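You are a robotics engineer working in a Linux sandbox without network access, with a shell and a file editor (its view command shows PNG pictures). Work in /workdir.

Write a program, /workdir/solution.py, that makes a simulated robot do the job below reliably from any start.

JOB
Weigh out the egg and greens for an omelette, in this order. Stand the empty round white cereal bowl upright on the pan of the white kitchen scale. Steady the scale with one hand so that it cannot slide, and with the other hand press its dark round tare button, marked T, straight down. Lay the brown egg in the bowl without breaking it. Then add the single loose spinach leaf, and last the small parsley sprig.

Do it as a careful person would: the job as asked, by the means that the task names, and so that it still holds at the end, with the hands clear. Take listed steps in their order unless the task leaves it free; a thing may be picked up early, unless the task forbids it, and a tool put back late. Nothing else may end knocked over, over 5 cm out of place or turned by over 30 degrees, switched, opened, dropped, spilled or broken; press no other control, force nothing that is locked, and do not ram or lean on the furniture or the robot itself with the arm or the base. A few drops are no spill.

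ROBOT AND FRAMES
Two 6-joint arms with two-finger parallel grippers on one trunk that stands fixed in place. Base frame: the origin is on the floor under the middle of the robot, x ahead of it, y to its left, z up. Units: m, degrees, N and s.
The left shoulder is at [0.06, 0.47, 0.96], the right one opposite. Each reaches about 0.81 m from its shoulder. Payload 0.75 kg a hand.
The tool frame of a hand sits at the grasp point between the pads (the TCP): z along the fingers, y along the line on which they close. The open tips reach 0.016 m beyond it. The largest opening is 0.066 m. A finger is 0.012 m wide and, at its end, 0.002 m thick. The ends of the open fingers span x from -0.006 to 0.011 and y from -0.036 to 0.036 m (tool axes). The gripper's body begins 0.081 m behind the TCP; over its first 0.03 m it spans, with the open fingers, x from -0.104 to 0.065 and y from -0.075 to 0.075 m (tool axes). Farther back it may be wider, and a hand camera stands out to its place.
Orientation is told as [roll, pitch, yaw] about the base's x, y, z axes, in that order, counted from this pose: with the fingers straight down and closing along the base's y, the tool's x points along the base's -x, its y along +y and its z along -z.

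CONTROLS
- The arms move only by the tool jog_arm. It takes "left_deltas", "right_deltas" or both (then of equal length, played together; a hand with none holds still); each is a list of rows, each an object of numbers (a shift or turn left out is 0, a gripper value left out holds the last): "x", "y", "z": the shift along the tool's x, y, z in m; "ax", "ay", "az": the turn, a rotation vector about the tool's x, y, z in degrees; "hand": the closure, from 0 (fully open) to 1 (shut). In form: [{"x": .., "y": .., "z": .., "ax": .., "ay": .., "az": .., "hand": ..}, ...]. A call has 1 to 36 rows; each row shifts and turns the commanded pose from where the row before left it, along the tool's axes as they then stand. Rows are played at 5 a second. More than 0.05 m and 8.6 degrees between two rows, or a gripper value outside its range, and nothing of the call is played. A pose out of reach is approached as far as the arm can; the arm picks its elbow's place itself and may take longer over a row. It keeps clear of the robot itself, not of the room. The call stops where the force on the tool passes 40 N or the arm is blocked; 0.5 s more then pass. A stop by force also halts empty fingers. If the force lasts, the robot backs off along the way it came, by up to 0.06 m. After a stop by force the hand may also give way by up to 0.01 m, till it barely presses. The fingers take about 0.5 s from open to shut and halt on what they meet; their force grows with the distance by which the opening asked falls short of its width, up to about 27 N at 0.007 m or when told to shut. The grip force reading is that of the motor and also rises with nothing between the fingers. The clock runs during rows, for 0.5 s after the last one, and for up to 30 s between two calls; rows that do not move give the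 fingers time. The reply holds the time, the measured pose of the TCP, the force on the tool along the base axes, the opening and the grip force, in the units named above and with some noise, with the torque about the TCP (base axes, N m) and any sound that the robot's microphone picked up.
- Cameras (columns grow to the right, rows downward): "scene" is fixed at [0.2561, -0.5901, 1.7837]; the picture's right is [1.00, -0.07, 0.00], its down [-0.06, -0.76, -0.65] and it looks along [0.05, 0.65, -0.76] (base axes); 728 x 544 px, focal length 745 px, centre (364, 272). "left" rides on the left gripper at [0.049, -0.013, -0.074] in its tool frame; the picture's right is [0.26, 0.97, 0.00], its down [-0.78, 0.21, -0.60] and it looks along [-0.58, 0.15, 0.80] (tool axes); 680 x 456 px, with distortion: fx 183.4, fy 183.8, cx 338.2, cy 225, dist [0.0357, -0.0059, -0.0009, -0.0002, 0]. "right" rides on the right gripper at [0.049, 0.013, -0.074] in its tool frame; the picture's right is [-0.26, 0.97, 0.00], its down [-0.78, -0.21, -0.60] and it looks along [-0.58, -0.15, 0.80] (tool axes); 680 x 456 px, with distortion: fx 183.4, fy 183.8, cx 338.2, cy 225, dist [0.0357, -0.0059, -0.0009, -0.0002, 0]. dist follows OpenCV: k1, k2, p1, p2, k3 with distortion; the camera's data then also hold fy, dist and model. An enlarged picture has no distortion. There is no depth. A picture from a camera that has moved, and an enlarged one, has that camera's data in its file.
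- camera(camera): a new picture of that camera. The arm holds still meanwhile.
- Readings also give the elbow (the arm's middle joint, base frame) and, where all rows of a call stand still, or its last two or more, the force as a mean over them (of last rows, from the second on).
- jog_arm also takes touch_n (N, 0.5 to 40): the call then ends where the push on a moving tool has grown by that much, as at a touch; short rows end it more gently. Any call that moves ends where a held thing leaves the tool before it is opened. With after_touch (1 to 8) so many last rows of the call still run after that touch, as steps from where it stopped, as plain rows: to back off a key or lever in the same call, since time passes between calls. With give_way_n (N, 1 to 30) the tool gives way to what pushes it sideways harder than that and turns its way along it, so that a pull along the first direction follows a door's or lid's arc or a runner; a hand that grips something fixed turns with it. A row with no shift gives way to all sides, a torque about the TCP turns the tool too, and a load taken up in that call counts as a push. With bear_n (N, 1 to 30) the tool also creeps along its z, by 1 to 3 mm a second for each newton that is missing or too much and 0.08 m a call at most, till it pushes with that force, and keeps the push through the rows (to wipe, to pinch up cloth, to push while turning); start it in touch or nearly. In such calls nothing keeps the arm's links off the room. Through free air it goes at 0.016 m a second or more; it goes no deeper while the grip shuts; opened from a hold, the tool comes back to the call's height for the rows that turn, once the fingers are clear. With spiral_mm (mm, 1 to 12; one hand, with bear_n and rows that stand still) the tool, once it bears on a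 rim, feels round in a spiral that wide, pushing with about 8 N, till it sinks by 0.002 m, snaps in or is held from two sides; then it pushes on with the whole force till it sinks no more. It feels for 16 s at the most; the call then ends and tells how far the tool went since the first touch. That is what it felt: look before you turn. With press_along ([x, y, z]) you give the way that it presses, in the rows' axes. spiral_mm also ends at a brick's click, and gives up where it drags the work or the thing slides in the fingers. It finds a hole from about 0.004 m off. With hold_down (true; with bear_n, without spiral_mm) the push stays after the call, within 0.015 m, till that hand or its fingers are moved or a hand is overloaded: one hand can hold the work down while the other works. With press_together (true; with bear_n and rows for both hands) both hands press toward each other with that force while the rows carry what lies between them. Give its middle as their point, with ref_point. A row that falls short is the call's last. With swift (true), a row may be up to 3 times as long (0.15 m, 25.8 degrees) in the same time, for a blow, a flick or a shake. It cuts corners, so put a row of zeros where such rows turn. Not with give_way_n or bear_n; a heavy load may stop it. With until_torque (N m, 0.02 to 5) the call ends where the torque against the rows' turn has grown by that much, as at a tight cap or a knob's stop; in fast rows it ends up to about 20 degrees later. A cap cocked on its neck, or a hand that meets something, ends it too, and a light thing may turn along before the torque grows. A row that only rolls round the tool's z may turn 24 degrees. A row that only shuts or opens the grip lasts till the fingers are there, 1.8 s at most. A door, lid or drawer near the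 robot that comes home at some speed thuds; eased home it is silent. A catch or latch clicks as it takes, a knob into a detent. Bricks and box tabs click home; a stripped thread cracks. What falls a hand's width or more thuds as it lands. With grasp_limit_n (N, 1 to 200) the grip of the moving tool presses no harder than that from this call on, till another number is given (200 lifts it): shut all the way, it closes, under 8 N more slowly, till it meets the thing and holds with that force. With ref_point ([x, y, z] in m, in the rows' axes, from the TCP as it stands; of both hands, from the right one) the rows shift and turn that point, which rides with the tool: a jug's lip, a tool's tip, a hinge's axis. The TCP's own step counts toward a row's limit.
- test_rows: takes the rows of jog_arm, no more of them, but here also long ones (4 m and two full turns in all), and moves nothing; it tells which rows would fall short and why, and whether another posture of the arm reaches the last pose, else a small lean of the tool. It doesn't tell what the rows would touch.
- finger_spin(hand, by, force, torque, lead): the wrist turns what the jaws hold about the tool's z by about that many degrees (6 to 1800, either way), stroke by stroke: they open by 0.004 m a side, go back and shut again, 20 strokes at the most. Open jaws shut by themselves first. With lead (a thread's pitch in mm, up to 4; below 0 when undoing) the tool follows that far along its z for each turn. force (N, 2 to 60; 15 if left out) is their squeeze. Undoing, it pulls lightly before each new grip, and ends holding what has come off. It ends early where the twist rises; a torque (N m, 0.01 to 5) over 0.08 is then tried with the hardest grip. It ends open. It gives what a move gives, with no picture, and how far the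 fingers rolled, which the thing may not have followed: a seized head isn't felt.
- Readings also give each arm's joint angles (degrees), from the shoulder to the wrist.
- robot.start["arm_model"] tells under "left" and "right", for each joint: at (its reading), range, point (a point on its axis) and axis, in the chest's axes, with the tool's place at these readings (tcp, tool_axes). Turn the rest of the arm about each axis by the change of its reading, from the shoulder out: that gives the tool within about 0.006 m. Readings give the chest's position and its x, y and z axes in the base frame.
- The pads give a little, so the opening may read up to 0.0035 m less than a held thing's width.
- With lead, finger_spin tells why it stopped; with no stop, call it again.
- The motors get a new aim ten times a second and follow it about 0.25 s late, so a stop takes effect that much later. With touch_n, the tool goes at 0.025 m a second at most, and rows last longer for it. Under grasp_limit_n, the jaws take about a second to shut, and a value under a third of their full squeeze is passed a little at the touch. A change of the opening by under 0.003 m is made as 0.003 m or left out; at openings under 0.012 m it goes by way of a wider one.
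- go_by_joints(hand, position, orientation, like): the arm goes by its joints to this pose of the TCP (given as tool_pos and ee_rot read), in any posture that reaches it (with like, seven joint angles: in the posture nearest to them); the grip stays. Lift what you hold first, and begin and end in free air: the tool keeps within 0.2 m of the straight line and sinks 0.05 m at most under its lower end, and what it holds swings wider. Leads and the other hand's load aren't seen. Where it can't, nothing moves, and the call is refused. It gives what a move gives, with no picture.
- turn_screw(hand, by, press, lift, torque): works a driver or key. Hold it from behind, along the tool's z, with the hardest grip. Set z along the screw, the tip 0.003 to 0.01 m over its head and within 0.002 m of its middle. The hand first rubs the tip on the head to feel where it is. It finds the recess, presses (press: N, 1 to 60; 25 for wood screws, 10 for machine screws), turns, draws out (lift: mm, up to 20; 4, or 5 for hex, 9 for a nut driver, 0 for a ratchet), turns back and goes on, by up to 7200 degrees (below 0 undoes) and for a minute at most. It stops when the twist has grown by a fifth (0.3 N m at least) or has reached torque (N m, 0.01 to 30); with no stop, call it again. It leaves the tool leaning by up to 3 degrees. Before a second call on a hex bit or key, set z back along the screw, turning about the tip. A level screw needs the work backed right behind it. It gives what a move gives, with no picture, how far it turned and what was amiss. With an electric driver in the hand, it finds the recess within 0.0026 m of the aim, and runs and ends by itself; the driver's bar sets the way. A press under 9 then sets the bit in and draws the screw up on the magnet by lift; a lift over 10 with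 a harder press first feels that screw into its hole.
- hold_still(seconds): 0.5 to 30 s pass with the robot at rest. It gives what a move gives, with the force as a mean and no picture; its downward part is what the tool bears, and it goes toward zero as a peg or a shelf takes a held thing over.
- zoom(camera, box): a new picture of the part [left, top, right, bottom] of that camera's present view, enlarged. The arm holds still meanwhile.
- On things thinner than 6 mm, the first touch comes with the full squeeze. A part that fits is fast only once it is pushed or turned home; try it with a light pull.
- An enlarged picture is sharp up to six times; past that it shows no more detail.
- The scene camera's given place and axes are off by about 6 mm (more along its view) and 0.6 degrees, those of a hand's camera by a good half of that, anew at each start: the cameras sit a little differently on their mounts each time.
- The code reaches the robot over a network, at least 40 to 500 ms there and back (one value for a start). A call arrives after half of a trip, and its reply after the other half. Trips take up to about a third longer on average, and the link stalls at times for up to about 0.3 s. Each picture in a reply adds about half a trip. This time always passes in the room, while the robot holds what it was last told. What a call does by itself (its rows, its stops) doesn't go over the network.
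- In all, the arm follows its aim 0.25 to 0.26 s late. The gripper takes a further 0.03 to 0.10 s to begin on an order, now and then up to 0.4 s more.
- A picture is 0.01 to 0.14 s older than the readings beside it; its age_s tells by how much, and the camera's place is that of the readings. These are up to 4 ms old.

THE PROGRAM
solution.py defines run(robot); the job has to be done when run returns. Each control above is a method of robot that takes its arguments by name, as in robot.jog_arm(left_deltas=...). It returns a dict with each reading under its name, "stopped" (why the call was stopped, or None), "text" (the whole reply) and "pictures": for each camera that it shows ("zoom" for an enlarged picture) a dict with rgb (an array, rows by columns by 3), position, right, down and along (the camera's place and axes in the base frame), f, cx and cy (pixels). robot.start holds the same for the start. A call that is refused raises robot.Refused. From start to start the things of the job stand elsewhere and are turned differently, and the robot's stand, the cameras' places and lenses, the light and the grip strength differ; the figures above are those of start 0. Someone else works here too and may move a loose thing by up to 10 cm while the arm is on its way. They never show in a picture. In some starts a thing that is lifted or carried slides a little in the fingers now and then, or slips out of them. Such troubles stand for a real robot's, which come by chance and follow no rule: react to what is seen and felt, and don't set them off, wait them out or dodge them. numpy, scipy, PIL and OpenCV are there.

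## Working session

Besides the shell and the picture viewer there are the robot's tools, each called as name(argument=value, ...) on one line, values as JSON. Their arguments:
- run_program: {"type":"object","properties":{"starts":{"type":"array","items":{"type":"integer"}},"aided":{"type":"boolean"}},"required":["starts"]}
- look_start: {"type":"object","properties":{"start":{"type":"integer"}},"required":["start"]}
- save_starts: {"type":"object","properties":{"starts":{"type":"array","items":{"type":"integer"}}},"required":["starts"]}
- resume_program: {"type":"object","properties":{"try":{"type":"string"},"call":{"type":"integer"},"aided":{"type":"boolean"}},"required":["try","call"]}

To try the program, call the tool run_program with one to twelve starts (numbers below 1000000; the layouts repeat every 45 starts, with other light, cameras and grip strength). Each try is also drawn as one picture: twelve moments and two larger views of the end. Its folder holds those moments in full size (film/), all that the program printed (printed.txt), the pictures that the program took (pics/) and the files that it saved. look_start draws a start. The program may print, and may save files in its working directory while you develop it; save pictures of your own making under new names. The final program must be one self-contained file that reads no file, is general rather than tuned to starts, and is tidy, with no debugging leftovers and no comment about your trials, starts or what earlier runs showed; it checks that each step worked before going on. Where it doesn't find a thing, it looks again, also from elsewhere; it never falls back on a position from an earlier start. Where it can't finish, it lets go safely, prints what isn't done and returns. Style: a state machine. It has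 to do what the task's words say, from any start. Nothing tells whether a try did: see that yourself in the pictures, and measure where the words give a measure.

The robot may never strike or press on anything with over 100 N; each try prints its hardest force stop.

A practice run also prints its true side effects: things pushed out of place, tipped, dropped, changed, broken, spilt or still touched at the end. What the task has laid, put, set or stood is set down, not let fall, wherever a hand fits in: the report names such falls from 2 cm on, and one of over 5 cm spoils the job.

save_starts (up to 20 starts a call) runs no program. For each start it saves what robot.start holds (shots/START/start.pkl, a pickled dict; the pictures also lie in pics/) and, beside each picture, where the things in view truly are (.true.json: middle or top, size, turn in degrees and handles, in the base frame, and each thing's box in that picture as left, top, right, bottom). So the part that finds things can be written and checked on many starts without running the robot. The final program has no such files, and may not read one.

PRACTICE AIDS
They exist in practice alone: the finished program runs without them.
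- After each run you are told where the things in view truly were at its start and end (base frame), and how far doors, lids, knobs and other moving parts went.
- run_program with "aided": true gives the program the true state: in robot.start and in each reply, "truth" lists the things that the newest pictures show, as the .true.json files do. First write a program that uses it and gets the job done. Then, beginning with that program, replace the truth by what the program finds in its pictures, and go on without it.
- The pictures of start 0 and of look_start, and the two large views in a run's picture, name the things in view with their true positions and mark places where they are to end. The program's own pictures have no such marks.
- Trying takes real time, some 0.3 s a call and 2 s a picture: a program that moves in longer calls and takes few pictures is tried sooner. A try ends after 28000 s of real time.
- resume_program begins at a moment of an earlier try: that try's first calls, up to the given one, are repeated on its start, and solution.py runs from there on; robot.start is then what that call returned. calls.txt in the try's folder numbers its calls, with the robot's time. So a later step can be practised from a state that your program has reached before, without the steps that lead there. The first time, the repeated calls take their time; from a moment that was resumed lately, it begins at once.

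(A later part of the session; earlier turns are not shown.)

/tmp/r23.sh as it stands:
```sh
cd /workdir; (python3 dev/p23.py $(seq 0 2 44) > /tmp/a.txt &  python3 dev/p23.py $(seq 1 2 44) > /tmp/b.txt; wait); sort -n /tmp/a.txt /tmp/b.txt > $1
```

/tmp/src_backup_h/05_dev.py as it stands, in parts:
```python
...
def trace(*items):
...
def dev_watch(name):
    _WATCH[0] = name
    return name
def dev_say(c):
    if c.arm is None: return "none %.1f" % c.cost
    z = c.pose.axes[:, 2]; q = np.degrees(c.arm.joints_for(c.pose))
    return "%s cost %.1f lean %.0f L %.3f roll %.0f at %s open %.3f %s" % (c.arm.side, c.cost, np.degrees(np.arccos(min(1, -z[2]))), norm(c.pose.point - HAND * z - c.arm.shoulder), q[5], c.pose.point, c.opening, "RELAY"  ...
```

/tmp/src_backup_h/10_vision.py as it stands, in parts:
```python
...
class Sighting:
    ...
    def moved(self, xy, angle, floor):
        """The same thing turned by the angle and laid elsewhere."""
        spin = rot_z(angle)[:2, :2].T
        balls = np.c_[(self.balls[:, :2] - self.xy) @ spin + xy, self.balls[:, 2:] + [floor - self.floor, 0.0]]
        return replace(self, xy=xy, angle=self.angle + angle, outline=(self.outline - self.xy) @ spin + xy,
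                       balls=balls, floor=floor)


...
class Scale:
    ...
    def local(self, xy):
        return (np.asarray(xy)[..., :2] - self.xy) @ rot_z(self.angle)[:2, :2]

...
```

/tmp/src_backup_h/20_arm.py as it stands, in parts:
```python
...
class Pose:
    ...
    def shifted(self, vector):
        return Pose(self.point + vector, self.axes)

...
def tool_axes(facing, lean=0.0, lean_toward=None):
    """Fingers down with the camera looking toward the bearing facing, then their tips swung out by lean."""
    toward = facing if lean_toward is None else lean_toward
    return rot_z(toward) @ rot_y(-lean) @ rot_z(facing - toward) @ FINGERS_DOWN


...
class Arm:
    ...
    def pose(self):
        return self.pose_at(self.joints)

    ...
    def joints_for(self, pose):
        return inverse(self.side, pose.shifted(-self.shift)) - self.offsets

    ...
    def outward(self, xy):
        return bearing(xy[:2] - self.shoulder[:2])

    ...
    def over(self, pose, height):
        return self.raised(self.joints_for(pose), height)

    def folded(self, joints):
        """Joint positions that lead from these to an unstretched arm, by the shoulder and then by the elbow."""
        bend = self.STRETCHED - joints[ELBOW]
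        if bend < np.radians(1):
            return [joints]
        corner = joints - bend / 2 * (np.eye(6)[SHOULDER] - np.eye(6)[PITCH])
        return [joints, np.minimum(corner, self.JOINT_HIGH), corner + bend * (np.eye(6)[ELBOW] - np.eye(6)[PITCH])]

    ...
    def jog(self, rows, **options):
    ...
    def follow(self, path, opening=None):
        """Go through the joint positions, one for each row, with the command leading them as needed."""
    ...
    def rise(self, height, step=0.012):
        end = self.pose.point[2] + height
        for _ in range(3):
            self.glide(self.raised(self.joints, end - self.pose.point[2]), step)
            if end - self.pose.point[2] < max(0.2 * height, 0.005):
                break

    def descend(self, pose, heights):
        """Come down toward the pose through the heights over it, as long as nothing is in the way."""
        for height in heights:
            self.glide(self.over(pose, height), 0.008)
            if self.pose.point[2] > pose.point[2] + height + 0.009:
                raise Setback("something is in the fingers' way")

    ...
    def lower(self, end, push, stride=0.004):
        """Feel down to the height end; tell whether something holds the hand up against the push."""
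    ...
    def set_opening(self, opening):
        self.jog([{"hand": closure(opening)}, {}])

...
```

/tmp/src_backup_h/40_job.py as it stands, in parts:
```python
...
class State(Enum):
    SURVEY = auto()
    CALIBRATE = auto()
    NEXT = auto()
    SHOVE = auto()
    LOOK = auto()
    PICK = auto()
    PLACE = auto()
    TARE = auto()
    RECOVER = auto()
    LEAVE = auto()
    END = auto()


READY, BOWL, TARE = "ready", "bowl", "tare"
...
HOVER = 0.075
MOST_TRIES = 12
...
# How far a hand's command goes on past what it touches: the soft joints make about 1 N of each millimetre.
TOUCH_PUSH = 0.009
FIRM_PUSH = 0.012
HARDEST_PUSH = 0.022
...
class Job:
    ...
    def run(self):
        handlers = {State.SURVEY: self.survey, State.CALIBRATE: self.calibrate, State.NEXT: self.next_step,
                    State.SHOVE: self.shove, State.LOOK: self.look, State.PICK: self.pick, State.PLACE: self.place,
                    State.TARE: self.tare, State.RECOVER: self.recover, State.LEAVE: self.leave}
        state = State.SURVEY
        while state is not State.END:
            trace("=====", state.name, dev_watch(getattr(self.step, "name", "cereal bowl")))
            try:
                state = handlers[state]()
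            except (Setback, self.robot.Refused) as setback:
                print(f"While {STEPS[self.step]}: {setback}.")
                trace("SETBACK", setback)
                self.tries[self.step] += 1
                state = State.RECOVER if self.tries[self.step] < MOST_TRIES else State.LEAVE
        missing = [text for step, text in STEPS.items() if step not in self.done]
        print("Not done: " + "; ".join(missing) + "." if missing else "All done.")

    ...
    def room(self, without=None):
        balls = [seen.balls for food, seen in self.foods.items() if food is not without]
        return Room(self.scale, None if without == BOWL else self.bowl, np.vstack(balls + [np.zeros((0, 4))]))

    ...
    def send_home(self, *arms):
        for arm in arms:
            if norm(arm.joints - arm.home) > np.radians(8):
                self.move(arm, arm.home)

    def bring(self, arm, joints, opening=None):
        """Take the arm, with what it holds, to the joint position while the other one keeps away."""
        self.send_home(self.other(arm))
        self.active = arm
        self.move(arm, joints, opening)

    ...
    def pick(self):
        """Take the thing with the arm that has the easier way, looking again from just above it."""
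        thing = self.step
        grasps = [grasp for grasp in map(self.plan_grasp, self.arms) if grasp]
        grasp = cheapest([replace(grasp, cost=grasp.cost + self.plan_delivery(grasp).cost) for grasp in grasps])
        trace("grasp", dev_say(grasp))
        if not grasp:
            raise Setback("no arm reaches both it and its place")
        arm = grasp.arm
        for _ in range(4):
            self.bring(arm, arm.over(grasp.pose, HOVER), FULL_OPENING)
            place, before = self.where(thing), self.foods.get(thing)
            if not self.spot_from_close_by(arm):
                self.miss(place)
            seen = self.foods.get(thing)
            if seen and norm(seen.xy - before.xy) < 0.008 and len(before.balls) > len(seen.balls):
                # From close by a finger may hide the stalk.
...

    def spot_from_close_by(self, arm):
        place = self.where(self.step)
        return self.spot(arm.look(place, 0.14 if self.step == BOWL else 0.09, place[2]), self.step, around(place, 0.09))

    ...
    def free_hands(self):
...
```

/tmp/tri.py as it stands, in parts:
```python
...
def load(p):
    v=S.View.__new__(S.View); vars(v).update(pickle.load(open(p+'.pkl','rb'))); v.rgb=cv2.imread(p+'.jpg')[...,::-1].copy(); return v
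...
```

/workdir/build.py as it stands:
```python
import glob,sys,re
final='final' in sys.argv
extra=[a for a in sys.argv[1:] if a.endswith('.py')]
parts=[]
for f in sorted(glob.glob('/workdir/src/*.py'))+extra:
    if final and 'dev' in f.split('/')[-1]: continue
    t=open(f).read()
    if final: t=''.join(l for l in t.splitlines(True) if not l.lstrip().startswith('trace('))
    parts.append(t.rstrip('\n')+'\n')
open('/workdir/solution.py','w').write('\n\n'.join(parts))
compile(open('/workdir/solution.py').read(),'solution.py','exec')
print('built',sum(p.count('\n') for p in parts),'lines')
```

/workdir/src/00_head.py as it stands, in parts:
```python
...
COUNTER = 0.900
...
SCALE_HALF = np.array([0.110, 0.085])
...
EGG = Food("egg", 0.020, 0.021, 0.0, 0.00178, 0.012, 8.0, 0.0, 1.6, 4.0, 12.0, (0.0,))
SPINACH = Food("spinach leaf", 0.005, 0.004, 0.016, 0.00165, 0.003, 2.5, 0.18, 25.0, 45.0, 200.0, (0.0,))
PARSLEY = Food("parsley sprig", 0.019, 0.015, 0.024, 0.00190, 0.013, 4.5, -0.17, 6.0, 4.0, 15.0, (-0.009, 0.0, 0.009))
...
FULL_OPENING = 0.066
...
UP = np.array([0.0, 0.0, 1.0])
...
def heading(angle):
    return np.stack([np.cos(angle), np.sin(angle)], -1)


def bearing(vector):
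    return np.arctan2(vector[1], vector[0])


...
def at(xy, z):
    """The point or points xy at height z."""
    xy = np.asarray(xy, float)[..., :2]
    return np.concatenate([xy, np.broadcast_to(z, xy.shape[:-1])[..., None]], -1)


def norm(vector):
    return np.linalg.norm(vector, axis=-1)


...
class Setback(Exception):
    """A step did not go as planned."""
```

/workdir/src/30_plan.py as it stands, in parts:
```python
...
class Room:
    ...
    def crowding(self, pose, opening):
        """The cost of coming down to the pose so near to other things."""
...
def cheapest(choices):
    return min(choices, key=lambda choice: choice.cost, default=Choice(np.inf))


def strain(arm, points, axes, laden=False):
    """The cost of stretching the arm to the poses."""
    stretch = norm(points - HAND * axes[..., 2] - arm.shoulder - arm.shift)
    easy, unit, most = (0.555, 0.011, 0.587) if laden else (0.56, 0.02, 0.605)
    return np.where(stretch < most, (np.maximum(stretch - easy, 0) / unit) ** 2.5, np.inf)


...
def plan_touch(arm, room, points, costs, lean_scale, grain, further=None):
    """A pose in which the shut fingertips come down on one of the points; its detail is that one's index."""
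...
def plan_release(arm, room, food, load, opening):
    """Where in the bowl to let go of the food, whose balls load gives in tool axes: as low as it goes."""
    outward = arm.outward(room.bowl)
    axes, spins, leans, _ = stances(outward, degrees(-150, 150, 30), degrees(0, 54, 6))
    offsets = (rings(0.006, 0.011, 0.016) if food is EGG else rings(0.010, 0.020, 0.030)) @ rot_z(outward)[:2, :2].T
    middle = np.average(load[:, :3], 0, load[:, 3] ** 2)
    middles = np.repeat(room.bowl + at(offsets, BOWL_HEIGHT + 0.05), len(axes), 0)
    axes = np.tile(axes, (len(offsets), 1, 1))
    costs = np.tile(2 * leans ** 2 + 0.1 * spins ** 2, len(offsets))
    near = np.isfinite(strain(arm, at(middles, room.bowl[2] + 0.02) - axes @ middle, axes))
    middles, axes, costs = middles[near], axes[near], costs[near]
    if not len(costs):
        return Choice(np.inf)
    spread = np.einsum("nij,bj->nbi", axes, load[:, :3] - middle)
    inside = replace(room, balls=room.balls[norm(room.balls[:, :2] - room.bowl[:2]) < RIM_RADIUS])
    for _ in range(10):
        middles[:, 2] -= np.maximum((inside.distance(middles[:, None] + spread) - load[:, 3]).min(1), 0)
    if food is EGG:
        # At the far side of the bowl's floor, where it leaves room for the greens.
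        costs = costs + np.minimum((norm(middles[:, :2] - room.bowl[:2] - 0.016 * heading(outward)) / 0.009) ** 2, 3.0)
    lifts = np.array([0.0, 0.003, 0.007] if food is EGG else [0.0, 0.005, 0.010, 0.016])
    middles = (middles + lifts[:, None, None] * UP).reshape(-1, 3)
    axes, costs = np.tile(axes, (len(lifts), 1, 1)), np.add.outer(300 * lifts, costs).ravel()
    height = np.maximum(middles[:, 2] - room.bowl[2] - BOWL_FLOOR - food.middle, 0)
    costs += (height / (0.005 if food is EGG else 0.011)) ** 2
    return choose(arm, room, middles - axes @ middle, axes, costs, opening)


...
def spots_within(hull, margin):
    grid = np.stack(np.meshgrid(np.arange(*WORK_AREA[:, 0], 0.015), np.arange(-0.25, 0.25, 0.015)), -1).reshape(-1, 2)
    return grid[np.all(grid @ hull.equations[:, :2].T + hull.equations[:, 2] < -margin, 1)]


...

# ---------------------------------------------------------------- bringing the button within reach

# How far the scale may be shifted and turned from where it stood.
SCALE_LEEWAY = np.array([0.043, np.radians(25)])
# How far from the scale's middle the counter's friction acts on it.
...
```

```bash
cd /workdir && python3 - <<'E'
p='src/30_plan.py'; t=open(p).read()
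old='''        costs = costs + np.minimum((norm(middles[:, :2] - room.bowl[:2] - 0.016 * heading(outward)) / 0.009) ** 2, 3.0)
'''
new=old+'''    # No part of it should come near enough to the rim to catch on it.
    widest = np.max(norm((middles[:, None] + spread - room.bowl)[..., :2]) + load[:, 3], 1)
    costs = costs + (np.maximum(widest - 0.055, 0) / 0.005) ** 2
'''
assert old in t
open(p,'w').write(t.replace(old,new))
E
bash /tmp/r23.sh /tmp/after.txt; diff /tmp/before.txt /tmp/after.txt | grep '^>' | cut -c1-130
```

```text
>  0 relay L 9.3 18° .504 reach 49 mid 44 top  52 |       L 8.5 24° .517 reach 59 mid 55 top  67 centre 53
>  5       R 9.1 12° .549 reach 49 mid 46 top  52 |       R 9.9 12° .562 reach 60 mid 56 top  72 centre 57
>  6 relay L 8.3  6° .533 reach 55 mid 42 top  45 |       L 7.8  0° .560 reach 59 mid 51 top  51 centre 51
>  7       R 9.4 12° .570 reach 47 mid 46 top  50 |       L 9.7 18° .571 reach 59 mid 57 top  66 centre 55
>  8       R 7.7  0° .586 reach 52 mid 34 top  34 |       R 9.3 18° .567 reach 57 mid 58 top  65 centre 54
> 12 relay L10.1 24° .559 reach 50 mid 45 top  52 |       L11.6 24° .587 reach 59 mid 53 top  66 centre 51
> 14       R 9.8 24° .565 reach 32 mid 46 top  56 |       L11.3 30° .577 reach 51 mid 60 top  75 centre 50
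> 16 relay L 9.8 18° .559 reach 38 mid 47 top  55 |       L 8.8 24° .564 reach 59 mid 53 top  66 centre 51
> 17       R 9.9 18° .579 reach 51 mid 45 top  54 |       L 7.7 18° .550 reach 57 mid 54 top  65 centre 50
> 18 relay L 7.5 12° .576 reach 40 mid 41 top  45 |       L 9.5 24° .573 reach 55 mid 59 top  70 centre 51
> 19       R 6.0  0° .558 reach 57 mid 37 top  37 |       R 8.7  0° .567 reach 61 mid 54 top  54 centre 54
> 20       R 8.1  6° .510 reach 52 mid 43 top  45 |       R 9.0 18° .521 reach 58 mid 57 top  64 centre 55
> 22       R 9.0 18° .567 reach 49 mid 42 top  50 |       R10.6 30° .564 reach 52 mid 61 top  75 centre 51
> 24       R15.1 30° .566 reach 46 mid 48 top  60 |       L 8.6 24° .552 reach 59 mid 54 top  67 centre 52
> 25       R 7.7 18° .555 reach 44 mid 39 top  46 | relay R 8.7 36° .538 reach 55 mid 54 top  71 centre 48
> 26       R 9.9 18° .573 reach 45 mid 45 top  53 |       R 8.6 30° .576 reach 56 mid 56 top  65 centre 51
> 27 relay L 9.6 18° .571 reach 42 mid 43 top  50 |       L 9.4 36° .549 reach 56 mid 59 top  79 centre 51
> 28       R 9.5 12° .558 reach 50 mid 47 top  52 |       R 9.0 18° .567 reach 57 mid 57 top  74 centre 52
> 29       R 8.4  6° .576 reach 57 mid 37 top  39 |       L12.7 42° .577 reach 44 mid 57 top  78 centre 44
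> 31       R10.0 18° .567 reach 45 mid 46 top  53 |       R 9.1 42° .523 reach 58 mid 56 top  72 centre 50
> 32       R 9.2 18° .499 reach 48 mid 44 top  53 |       R 8.6 24° .512 reach 59 mid 55 top  68 centre 53
> 33       R15.4 36° .574 reach 31 mid 52 top  62 |       L 9.3 30° .567 reach 58 mid 57 top  75 centre 50
> 34       R14.9 30° .580 reach 47 mid 47 top  60 |       L 9.3 18° .567 reach 59 mid 53 top  59 centre 55
> 35       R 8.6  6° .519 reach 56 mid 43 top  46 |       L 7.7 18° .568 reach 55 mid 51 top  62 centre 47
> 38       R 9.3 18° .456 reach 47 mid 44 top  53 |       R 9.1  0° .515 reach 59 mid 54 top  71 centre 52
> 40       R 9.5 12° .563 reach 47 mid 47 top  52 |       R 8.4 12° .573 reach 58 mid 57 top  64 centre 53
> 41       R10.9 18° .579 reach 49 mid 46 top  55 |       L10.3 30° .565 reach 51 mid 60 top  75 centre 50
> 42 relay L 8.9 12° .572 reach 42 mid 45 top  49 |       L 9.0 24° .563 reach 59 mid 52 top  65 centre 50
> 43       R 9.1 18° .558 reach 46 mid 42 top  49 |       L11.2 54° .570 reach 59 mid 58 top  83 centre 52
> 44       R10.3 18° .577 reach 47 mid 46 top  54 |       L11.9 30° .575 reach 52 mid 59 top  73 centre 50
```

```bash
cd /workdir && python3 build.py >/dev/null; grep -l "no longer where" runs/*/printed.txt | wc -l; ls runs | wc -l; grep -h "^While" runs/0[3-5]*/printed.txt | sed 's/row [0-9]*/row N/; s/at [0-9]* N/at X N/; s/left/S/g; s/right/S/g' | sort | uniq -c | sort -rn | head -40
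```

```text
8
291
     45 While taring the scale: the hands do not reach the button and the casing together.
     31 While adding the spinach leaf: the S arm was stopped in row N (S hand): the held thing S the tool.
      9 While adding the parsley sprig: the S arm was stopped in row N (S hand): the held thing S the tool.
      6 While adding the spinach leaf: no arm reaches both it and its place.
      5 While taring the scale: the scale does not show zero.
      5 While standing the bowl on the scale: it is no longer where it was.
      4 While standing the bowl on the scale: it slid in the fingers and was set back.
      4 While standing the bowl on the scale: it is not in sight.
      4 While adding the parsley sprig: it is not in sight.
      3 While taring the scale: something is in the fingers' way.
      2 While adding the spinach leaf: the S arm was stopped in row N (S hand): the force on the tool passed its limit at X N (the readings are from after the stop).
      1 While standing the bowl on the scale: the S arm was stopped in row N (S hand): the held thing S the tool.
      1 While laying the egg in the bowl: the S arm was stopped in row N (S hand): the force on the tool passed its limit at X N (the readings are from after the stop).
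      1 While getting the scale within reach: the scale has been moved.
      1 While adding the spinach leaf: it slipped from the fingers.
      1 While adding the parsley sprig: the S arm was stopped in row N (S hand): the force on the tool passed its limit at X N (the readings are from after the stop).
      1 While adding the parsley sprig: it slipped from the fingers.
```

```bash
cd /workdir
rm -rf /tmp/src_backup_i; cp -r src /tmp/src_backup_i
python3 - <<'E'
p='src/30_plan.py'; t=open(p).read()
old='''

# ---------------------------------------------------------------- bringing the button within reach
'''
new='''

def plan_drag(arm, room, food, seen, hull):
    """A touch on the food by which it is drawn into the open; its detail is the fingertips' way."""
    def hemmed_in(end):
        gap = room.gap(seen.moved(end, 0.0, COUNTER).balls, True)
        return (max(0.045 - gap, 0) / 0.012) ** 2 + (norm(end - seen.xy) / 0.05) ** 2

    way = at(min(spots_within(hull, 0.022), key=hemmed_in) - seen.xy, 0.0)
    places = seen.balls[:8, :2]
    room = replace(room, floor=seen.floor)

    def drawing(_, pose):
        poses = [pose.shifted(share * way) for share in (0.0, 0.5, 1.0)]
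        return max(strain(arm, pose.point, pose.axes) + room.crowding(pose, 0.0) for pose in poses)

    touch = plan_touch(arm, room, at(places, seen.floor + food.middle + food.half_height),
                       (norm(places - seen.xy) / 0.015) ** 2, np.radians(35), 2, drawing)
    return replace(touch, detail=way)
''' + old
assert old in t
open(p,'w').write(t.replace(old,new))
p='src/40_job.py'; t=open(p).read()
t=t.replace('''    PICK = auto()
''','''    PICK = auto()
    DRAG = auto()
''')
t=t.replace('''                    State.SHOVE: self.shove, State.LOOK: self.look, State.PICK: self.pick, State.PLACE: self.place,
                    State.TARE: self.tare, State.RECOVER: self.recover, State.LEAVE: self.leave}''','''                    State.SHOVE: self.shove, State.LOOK: self.look, State.PICK: self.pick, State.DRAG: self.drag,
                    State.PLACE: self.place, State.TARE: self.tare, State.RECOVER: self.recover,
                    State.LEAVE: self.leave}''')
old='''        if not grasp:
            raise Setback("no arm reaches both it and its place")
'''
new='''        if not grasps and thing in (SPINACH, PARSLEY):
            return State.DRAG
'''+old
assert old in t; t=t.replace(old,new)
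old='''    def spot_from_close_by(self, arm):
'''
new='''    def drag(self):
        """Draw greens that leave the fingers no room into the open, with the fingertips resting on them."""
        food = self.step
        touch = cheapest(plan_drag(arm, self.room(food), food, self.foods[food], self.hull) for arm in self.arms)
        trace("drag", dev_say(touch))
        if not touch:
            raise Setback("the fingers find no room beside it")
        arm, way = touch.arm, touch.detail
        self.bring(arm, arm.over(touch.pose, 0.05), 0.0)
        arm.descend(touch.pose, (0.025,))
        if not arm.lower(touch.pose.point[2] - 0.03, LIGHT_PUSH):
            raise Setback("the fingertips did not come to rest on it")
        start = arm.pose.shifted(-LIGHT_PUSH * UP)
        arm.follow([arm.joints_for(start.shifted(share * way)) for share in np.linspace(0, 1, 12)])
        arm.rise(HOVER)
        self.tries[food] += 1
        return State.LOOK if self.tries[food] < MOST_TRIES else State.LEAVE

'''+old
assert old in t; t=t.replace(old,new)
t=t.replace('''TOUCH_PUSH = 0.009
''','''LIGHT_PUSH = 0.004
TOUCH_PUSH = 0.009
''')
open(p,'w').write(t)
E
cat > dev/e18.py <<'E'
import random
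def run(robot):
    job = Job(robot)
    H = {State.SURVEY: job.survey, State.CALIBRATE: job.calibrate, State.NEXT: job.next_step, State.SHOVE: job.shove, State.LOOK: job.look, State.PICK: job.pick,
         State.DRAG: job.drag, State.PLACE: job.place, State.RECOVER: job.recover}
    job.done |= {READY, TARE, EGG}
    def until(state, stop):
        path = []
        while not stop(state):
            if state in (State.LEAVE, State.END): return state, path
            trace("=====", state.name, dev_watch(getattr(job.step, "name", "cereal bowl"))); path.append(state.name[:2])
            try: state = H[state]()
            except (Setback, robot.Refused) as e:
                trace("SETBACK", e); path.append("!" + str(e)[-22:]); job.tries[job.step] += 1
                state = State.RECOVER if job.tries[job.step] < 8 else State.LEAVE
        return state, path
    def truth(food):
        r = [t for t in robot.camera(camera="scene")["truth"] if t["name"] == food.name]
        return r[0] if r else dict(centre=[0, 0, 0], tilt=-1, yaw=0)
    state = State.SURVEY
    for food in (SPINACH, PARSLEY):
        picked = lambda s: s is State.PLACE and job.step is food or food in job.done
        state, path = until(state, picked)
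        home = job.foods[food].xy
        for k in range(6):
            if state is not State.PLACE or job.step is not food: break
            arm = job.hold.grasp.arm
            a = bearing(home - job.bowl[:2]) + random.uniform(-0.35, 0.35); r = random.uniform(0.095, 0.14)
            xy = job.bowl[:2] + r * heading(a)
            axes = tool_axes(arm.outward(xy) + random.uniform(-1.2, 1.2), random.uniform(0.1, 0.4), arm.outward(xy))
            mid = np.average(job.hold.load[:, :3], 0, job.hold.load[:, 3] ** 2)
            try:
                job.bring(arm, arm.folded(arm.joints_for(Pose(at(xy, 1.03) - axes @ mid, axes)))[-1])
                arm.set_opening(FULL_OPENING); arm.jog([{}, {}])
            except Setback: pass
            job.tries[food] = 0
            job.free_hands(); job.send_home(*job.arms); t = truth(food); c = np.array(t["centre"])
            out = (np.abs(job.scale.local(c)) - SCALE_HALF).max()
            state, path = until(State.NEXT, picked)
            trace("RESULT", food.name[:4], "bowl %.0f scale %.0f z %.0f tilt %d" % (1000 * norm(c[:2] - job.bowl[:2]), 1000 * out, 1000 * c[2] - 900, t["tilt"]), "IN BOWL" if food in job.done else "OK" if state is State.PLACE else "FAIL", " ".join(path))
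        job.tries[food] = 0
        if state is State.PLACE: state, path = until(state, lambda s: food in job.done)
        job.done.add(food); job.free_hands(); state = State.NEXT
    job.send_home(*job.arms)
E
python3 build.py dev/e18.py
```

```text
built 2138 lines
```

run_program(starts=[1,3,7,10,13,21], aided=true)

```text
start 1: the program ran to its end; ended at 771 s after 466 calls; force stops 0; side effects: none; picture: runs/055_start1/film.png
truly, at the start (base frame, m): cereal bowl middle [0.424, 0.247, 0.934], turned -85.0 degrees; kitchen scale pan top [0.491, 0.004, 0.918], turned -133.0 degrees; kitchen scale middle [0.478, 0.016, 0.909], turned -133.0 degrees; kitchen scale tare button middle [0.378, 0.034, 0.919], slid to -0.0 (shut 0.0, open 0.002); egg middle [0.442, -0.151, 0.919], turned 153.0 degrees; spinach leaf middle [0.291, -0.237, 0.904], turned -170.0 degrees; parsley sprig middle [0.28, 0.133, 0.921], turned 92.0 degrees; top right island drawer middle [0.477, 0.02, 0.779], slid to 0.0 (shut 0.0, open 0.475)
truly, at the end (base frame, m): cereal bowl middle [0.485, -0.017, 0.952], turned -103.0 degrees; kitchen scale pan top [0.492, 0.005, 0.918], turned -134.0 degrees; kitchen scale middle [0.479, 0.018, 0.909], turned -134.0 degrees; kitchen scale tare button middle [0.379, 0.038, 0.919], slid to -0.0 (shut 0.0, open 0.002); egg middle [0.443, -0.151, 0.919], turned 152.0 degrees; spinach leaf middle [0.479, -0.008, 0.93], turned -140.0 degrees; parsley sprig middle [0.48, -0.012, 0.961], turned 126.0 degrees; china garlic spoon middle [0.585, 0.645, 0.916], turned -59.0 degrees; square dinner plate middle [0.659, 0.452, 0.914], turned -83.0 degrees; china salt spoon middle [0.636, 0.669, 0.916], turned -57.0 degrees
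truly, parts that move: kitchen scale tare button slides from 0 (shut) to 2 (open) mm: -0 at the start, -0 to -0 on the way, -0 at the end; top right island drawer slides from 0 (shut) to 475 (open) mm: 0 at the start, 0 to 0 on the way, 0 at the end; dial turns from 0 (shut) to 355 (open) degrees: 0 at the start, 0 to 0 on the way, 0 at the end; second right island drawer slides from 0 (shut) to 475 (open) mm: 0 at the start, 0 to 0 on the way, 0 at the end

start 3: the program ran to its end; ended at 1002 s after 526 calls; force stops 0; side effects: none; picture: runs/055_start3/film.png
truly, at the start (base frame, m): cereal bowl middle [0.361, 0.276, 0.934], turned -88.0 degrees; kitchen scale pan top [0.465, 0.014, 0.918], turned 1.0 degrees; kitchen scale middle [0.465, -0.004, 0.909], turned 1.0 degrees; kitchen scale tare button middle [0.522, -0.089, 0.919], slid to -0.0 (shut 0.0, open 0.002); egg middle [0.518, -0.227, 0.919], turned -180.0 degrees; spinach leaf middle [0.257, -0.143, 0.904], turned 112.0 degrees; parsley sprig middle [0.292, 0.057, 0.921], turned 114.0 degrees; top right island drawer middle [0.477, 0.02, 0.779], slid to 0.0 (shut 0.0, open 0.475)
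truly, at the end (base frame, m): cereal bowl middle [0.463, 0.005, 0.952], turned -102.0 degrees; kitchen scale pan top [0.465, 0.014, 0.918], turned 1.0 degrees; kitchen scale middle [0.465, -0.004, 0.909], turned 1.0 degrees; kitchen scale tare button middle [0.522, -0.089, 0.919], slid to -0.0 (shut 0.0, open 0.002); egg middle [0.518, -0.227, 0.919], turned -180.0 degrees; spinach leaf middle [0.469, 0.018, 0.93], turned 36.0 degrees; parsley sprig middle [0.357, 0.056, 0.932], turned 151.0 degrees; china garlic spoon middle [0.585, 0.645, 0.916], turned -59.0 degrees; square dinner plate middle [0.659, 0.453, 0.914], turned -83.0 degrees; china salt spoon middle [0.635, 0.669, 0.916], turned -57.0 degrees
truly, parts that move: kitchen scale tare button slides from 0 (shut) to 2 (open) mm: -0 at the start, -0 to -0 on the way, -0 at the end; top right island drawer slides from 0 (shut) to 475 (open) mm: 0 at the start, 0 to 0 on the way, 0 at the end; dial turns from 0 (shut) to 355 (open) degrees: 0 at the start, 0 to 0 on the way, 0 at the end; second right island drawer slides from 0 (shut) to 475 (open) mm: 0 at the start, 0 to 0 on the way, 0 at the end; third right island drawer slides from 0 (shut) to 475 (open) mm: 0 at the start, 0 to 0 on the way, 0 at the end

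start 7: the program ran to its end; ended at 851 s after 616 calls; force stops 0; side effects: parsley sprig is still touched; picture: runs/055_start7/film.png
truly, at the start (base frame, m): cereal bowl middle [0.359, 0.38, 0.934], turned 10.0 degrees; kitchen scale pan top [0.424, 0.013, 0.918], turned 91.0 degrees; kitchen scale middle [0.442, 0.013, 0.909], turned 91.0 degrees; kitchen scale tare button middle [0.527, 0.069, 0.919], slid to -0.0 (shut 0.0, open 0.002); egg middle [0.423, -0.131, 0.919], turned -50.0 degrees; spinach leaf middle [0.264, -0.144, 0.904], turned -45.0 degrees; parsley sprig middle [0.392, 0.201, 0.921], turned -32.0 degrees; top right island drawer middle [0.477, 0.07, 0.779], slid to 0.0 (shut 0.0, open 0.475)
truly, at the end (base frame, m): cereal bowl middle [0.421, 0.006, 0.952], turned -24.0 degrees; kitchen scale pan top [0.424, 0.013, 0.918], turned 91.0 degrees; kitchen scale middle [0.442, 0.013, 0.909], turned 91.0 degrees; kitchen scale tare button middle [0.527, 0.069, 0.919], slid to -0.0 (shut 0.0, open 0.002); egg middle [0.423, -0.131, 0.919], turned -50.0 degrees; spinach leaf middle [0.418, 0.005, 0.93], turned -64.0 degrees; parsley sprig middle [0.104, -0.049, 0.84], turned -178.0 degrees; square dinner plate middle [0.659, 0.503, 0.914], turned -83.0 degrees
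truly, parts that move: kitchen scale tare button slides from 0 (shut) to 2 (open) mm: -0 at the start, -0 to -0 on the way, -0 at the end; top right island drawer slides from 0 (shut) to 475 (open) mm: 0 at the start, 0 to 0 on the way, 0 at the end; dial turns from 0 (shut) to 355 (open) degrees: 0 at the start, 0 to 0 on the way, 0 at the end; second right island drawer slides from 0 (shut) to 475 (open) mm: 0 at the start, 0 to 0 on the way, 0 at the end; third right island drawer slides from 0 (shut) to 475 (open) mm: 0 at the start, 0 to 0 on the way, 0 at the end

start 10: the program ran to its end; ended at 952 s after 600 calls; force stops 0; side effects: none; picture: runs/055_start10/film.png
truly, at the start (base frame, m): cereal bowl middle [0.43, 0.15, 0.934], turned -90.0 degrees; kitchen scale pan top [0.468, -0.06, 0.918], turned -90.0 degrees; kitchen scale middle [0.45, -0.06, 0.909], turned -90.0 degrees; kitchen scale tare button middle [0.364, -0.115, 0.919], slid to -0.0 (shut 0.0, open 0.002); egg middle [0.284, -0.315, 0.919], turned -34.0 degrees; spinach leaf middle [0.276, -0.09, 0.904], turned -111.0 degrees; parsley sprig middle [0.283, 0.164, 0.921], turned 136.0 degrees; top right island drawer middle [0.477, -0.03, 0.779], slid to 0.0 (shut 0.0, open 0.475)
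truly, at the end (base frame, m): cereal bowl middle [0.47, -0.07, 0.952], turned -105.0 degrees; kitchen scale pan top [0.468, -0.06, 0.918], turned -90.0 degrees; kitchen scale middle [0.45, -0.06, 0.909], turned -90.0 degrees; kitchen scale tare button middle [0.364, -0.115, 0.919], slid to -0.0 (shut 0.0, open 0.002); egg middle [0.284, -0.315, 0.919], turned -34.0 degrees; spinach leaf middle [0.458, -0.064, 0.93], turned 21.0 degrees; parsley sprig middle [0.464, -0.073, 0.961], turned 168.0 degrees; square dinner plate middle [0.659, 0.403, 0.914], turned -83.0 degrees
truly, parts that move: kitchen scale tare button slides from 0 (shut) to 2 (open) mm: -0 at the start, -0 to -0 on the way, -0 at the end; top right island drawer slides from 0 (shut) to 475 (open) mm: 0 at the start, 0 to 0 on the way, 0 at the end; second right island drawer slides from 0 (shut) to 475 (open) mm: 0 at the start, 0 to 0 on the way, 0 at the end; dial turns from 0 (shut) to 355 (open) degrees: 0 at the start, 0 to 0 on the way, 0 at the end; third right island drawer slides from 0 (shut) to 475 (open) mm: 0 at the start, 0 to 0 on the way, 0 at the end

start 13: the program ran to its end; ended at 650 s after 410 calls; force stops 0; side effects: parsley sprig on the floor; picture: runs/055_start13/film.png
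truly, at the start (base frame, m): cereal bowl middle [0.45, 0.202, 0.934], turned -7.0 degrees; kitchen scale pan top [0.471, -0.048, 0.918], turned 180.0 degrees; kitchen scale middle [0.471, -0.03, 0.909], turned 180.0 degrees; kitchen scale tare button middle [0.416, 0.056, 0.919], slid to -0.0 (shut 0.0, open 0.002); egg middle [0.299, -0.203, 0.919], turned -22.0 degrees; spinach leaf middle [0.318, -0.077, 0.904], turned -102.0 degrees; parsley sprig middle [0.296, 0.261, 0.921], turned 171.0 degrees; top right island drawer middle [0.477, 0.07, 0.779], slid to 0.0 (shut 0.0, open 0.475)
truly, at the end (base frame, m): cereal bowl middle [0.475, -0.054, 0.952], turned -23.0 degrees; kitchen scale pan top [0.471, -0.048, 0.918], turned 180.0 degrees; kitchen scale middle [0.471, -0.03, 0.909], turned 180.0 degrees; kitchen scale tare button middle [0.416, 0.056, 0.919], slid to -0.0 (shut 0.0, open 0.002); egg middle [0.299, -0.203, 0.919], turned -22.0 degrees; spinach leaf middle [0.475, -0.052, 0.93], turned 23.0 degrees; parsley sprig middle [0.314, 0.05, 0.039], turned 118.0 degrees; square dinner plate middle [0.659, 0.503, 0.914], turned -83.0 degrees
truly, parts that move: kitchen scale tare button slides from 0 (shut) to 2 (open) mm: -0 at the start, -0 to -0 on the way, -0 at the end; top right island drawer slides from 0 (shut) to 475 (open) mm: 0 at the start, 0 to 0 on the way, 0 at the end; dial turns from 0 (shut) to 355 (open) degrees: 0 at the start, 0 to 0 on the way, 0 at the end; second right island drawer slides from 0 (shut) to 475 (open) mm: 0 at the start, 0 to 0 on the way, 0 at the end; third right island drawer slides from 0 (shut) to 475 (open) mm: 0 at the start, 0 to 0 on the way, 0 at the end

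start 21: the program ran to its end; ended at 916 s after 644 calls; force stops 0; side effects: none; picture: runs/055_start21/film.png
truly, at the start (base frame, m): cereal bowl middle [0.417, 0.177, 0.934], turned -91.0 degrees; kitchen scale pan top [0.468, -0.01, 0.918], turned -90.0 degrees; kitchen scale middle [0.45, -0.01, 0.909], turned -90.0 degrees; kitchen scale tare button middle [0.364, -0.065, 0.919], slid to -0.0 (shut 0.0, open 0.002); egg middle [0.464, -0.194, 0.919], turned 75.0 degrees; spinach leaf middle [0.373, -0.231, 0.904], turned -57.0 degrees; parsley sprig middle [0.277, 0.156, 0.921], turned 84.0 degrees; top right island drawer middle [0.477, 0.02, 0.779], slid to 0.0 (shut 0.0, open 0.475)
truly, at the end (base frame, m): cereal bowl middle [0.464, -0.012, 0.952], turned -106.0 degrees; kitchen scale pan top [0.468, -0.01, 0.918], turned -90.0 degrees; kitchen scale middle [0.45, -0.01, 0.909], turned -90.0 degrees; kitchen scale tare button middle [0.364, -0.064, 0.919], slid to -0.0 (shut 0.0, open 0.002); egg middle [0.468, -0.196, 0.919], turned 74.0 degrees; spinach leaf middle [0.4, -0.105, 0.904], turned -142.0 degrees; parsley sprig middle [0.463, 0.006, 0.963], turned 137.0 degrees; square dinner plate middle [0.659, 0.453, 0.914], turned -83.0 degrees; china salt spoon middle [0.635, 0.669, 0.916], turned -57.0 degrees
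truly, parts that move: kitchen scale tare button slides from 0 (shut) to 2 (open) mm: -0 at the start, -0 to -0 on the way, -0 at the end; top right island drawer slides from 0 (shut) to 475 (open) mm: 0 at the start, 0 to 0 on the way, 0 at the end; second right island drawer slides from 0 (shut) to 475 (open) mm: 0 at the start, 0 to 0 on the way, 0 at the end; dial turns from 0 (shut) to 355 (open) degrees: 0 at the start, 0 to 0 on the way, 0 at the end; third right island drawer slides from 0 (shut) to 475 (open) mm: 0 at the start, 0 to 0 on the way, 0 at the end
```

```bash
cd /workdir && for d in runs/055*; do echo $d; grep -h RESULT $d/log.txt | cut -c8-260; done
```

```text
runs/055_start1
spin bowl 155 scale 87 z 4 tilt 10 OK NE LO PI
spin bowl 110 scale 45 z 4 tilt 10 OK NE LO PI
spin bowl 134 scale 72 z 4 tilt 173 OK NE LO PI
spin bowl 109 scale 43 z 4 tilt 173 OK NE LO PI
spin bowl 122 scale 58 z 4 tilt 10 OK NE LO PI
spin bowl 271 scale 200 z 4 tilt 173 OK NE LO PI
pars bowl 126 scale 59 z 7 tilt 153 OK NE LO PI
pars bowl 92 scale 2 z 38 tilt 115 OK NE LO PI !no longer where it was RE NE LO PI
pars bowl 89 scale 16 z 21 tilt 21 OK NE LO PI
pars bowl 97 scale 30 z 21 tilt 21 OK NE LO PI
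pars bowl 188 scale 70 z 21 tilt 21 OK NE LO PI
pars bowl 183 scale 81 z 21 tilt 21 OK NE LO PI
runs/055_start10
spin bowl 108 scale -29 z 22 tilt 10 OK NE LO PI !ld thing left the tool RE NE LO PI
spin bowl 199 scale 67 z 4 tilt 10 OK NE LO PI
spin bowl 161 scale 29 z 4 tilt 10 OK NE LO PI !ld thing left the tool RE NE LO PI !ld thing left the tool RE NE LO PI !ld thing left the tool RE NE LO PI !ld thing left the tool RE NE LO PI !ld thing left the tool RE NE LO PI
spin bowl 88 scale -44 z 22 tilt 10 OK NE LO PI DR LO PI
spin bowl 116 scale -14 z 22 tilt 10 OK NE LO PI
spin bowl 163 scale 33 z 4 tilt 10 OK NE LO PI
pars bowl 120 scale -21 z 41 tilt 162 OK NE LO PI
pars bowl 196 scale 46 z 21 tilt 21 OK NE LO PI
pars bowl 222 scale 65 z 6 tilt 115 OK NE LO PI
pars bowl 234 scale 114 z 7 tilt 153 OK NE LO PI
pars bowl 121 scale 9 z 12 tilt 115 OK NE LO PI
pars bowl 262 scale 105 z 21 tilt 21 OK NE LO PI
runs/055_start13
spin bowl 116 scale 29 z 4 tilt 10 OK NE LO PI
spin bowl 166 scale 33 z 4 tilt 10 OK NE LO PI !did not get hold of it RE NE LO PI
spin bowl 142 scale 53 z 4 tilt 10 OK NE LO PI
spin bowl 130 scale 43 z 4 tilt 10 OK NE LO PI
spin bowl 113 scale 17 z 4 tilt 10 OK NE LO PI
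spin bowl 110 scale 23 z 4 tilt 173 OK NE LO PI
pars bowl 134 scale 23 z 20 tilt 10 OK NE LO PI
pars bowl 98 scale -3 z 16 tilt 174 OK NE LO PI
pars bowl 183 scale 62 z -861 tilt 103 FAIL NE LO !it is not in sight RE NE LO !it is not in sight RE NE LO !it is not in sight
runs/055_start21
spin bowl 146 scale 60 z 4 tilt 10 OK NE LO PI
spin bowl 141 scale 33 z 4 tilt 10 OK NE LO PI !did not get hold of it RE NE LO PI !did not get hold of it RE NE LO PI !did not get hold of it RE NE LO PI DR LO PI DR LO PI DR LO PI !did not get hold of it RE NE LO PI
spin bowl 114 scale 27 z 14 tilt 159 OK NE LO PI
spin bowl 118 scale 31 z 4 tilt 173 FAIL NE LO PI PI DR LO PI DR LO PI !did not get hold of it RE NE LO PI PI DR LO PI DR LO PI DR LO PI DR LO PI !did not get hold of it
pars bowl 164 scale 67 z 21 tilt 21 OK NE LO PI
pars bowl 82 scale -34 z 39 tilt 21 OK NE LO PI DR LO PI DR LO PI
pars bowl 120 scale -6 z 36 tilt 21 OK NE LO PI
pars bowl 184 scale 44 z 21 tilt 21 OK NE LO PI
pars bowl 135 scale -2 z 29 tilt 138 OK NE LO PI
pars bowl 131 scale -11 z 30 tilt 138 OK NE LO PI
runs/055_start3
spin bowl 120 scale 24 z 4 tilt 10 OK NE LO PI !did not get hold of it RE NE LO PI !did not get hold of it RE NE LO PI !is in the fingers' way RE NE LO PI !did not get hold of it RE NE LO PI DR LO PI
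spin bowl 101 scale 14 z 8 tilt 18 OK NE LO PI
spin bowl 98 scale 12 z 4 tilt 10 OK NE LO PI
spin bowl 98 scale 9 z 4 tilt 10 OK NE LO PI PI DR LO PI
spin bowl 90 scale -36 z 22 tilt 10 OK NE LO PI
spin bowl 110 scale 20 z 4 tilt 10 OK NE LO PI
pars bowl 107 scale -3 z 36 tilt 21 FAIL NE LO PI DR LO PI DR !not come to rest on it RE NE LO PI DR !not come to rest on it RE NE LO PI DR LO PI PI DR LO PI PI DR LO PI PI DR LO PI PI DR
runs/055_start7
spin bowl 122 scale 32 z 4 tilt 10 OK NE LO PI !did not get hold of it RE NE LO PI DR LO PI
spin bowl 122 scale 36 z 4 tilt 10 OK NE LO PI
spin bowl 110 scale 31 z 4 tilt 10 OK NE LO PI !did not get hold of it RE NE LO PI !did not get hold of it RE NE LO PI DR LO PI DR LO PI DR LO PI
spin bowl 162 scale 58 z 4 tilt 173 OK NE LO PI
spin bowl 139 scale 47 z 4 tilt 10 OK NE LO PI
spin bowl 134 scale 41 z 4 tilt 173 OK NE LO PI
pars bowl 187 scale 41 z 21 tilt 21 OK NE LO PI
pars bowl 241 scale 112 z 21 tilt 21 OK NE LO PI
pars bowl 318 scale 225 z -60 tilt 153 FAIL NE LO PI !did not get hold of it RE NE LO PI !did not get hold of it RE NE LO PI !did not get hold of it RE NE LO PI !did not get hold of it RE NE LO PI !did not get hold of it RE NE LO PI !did not get hold of
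```

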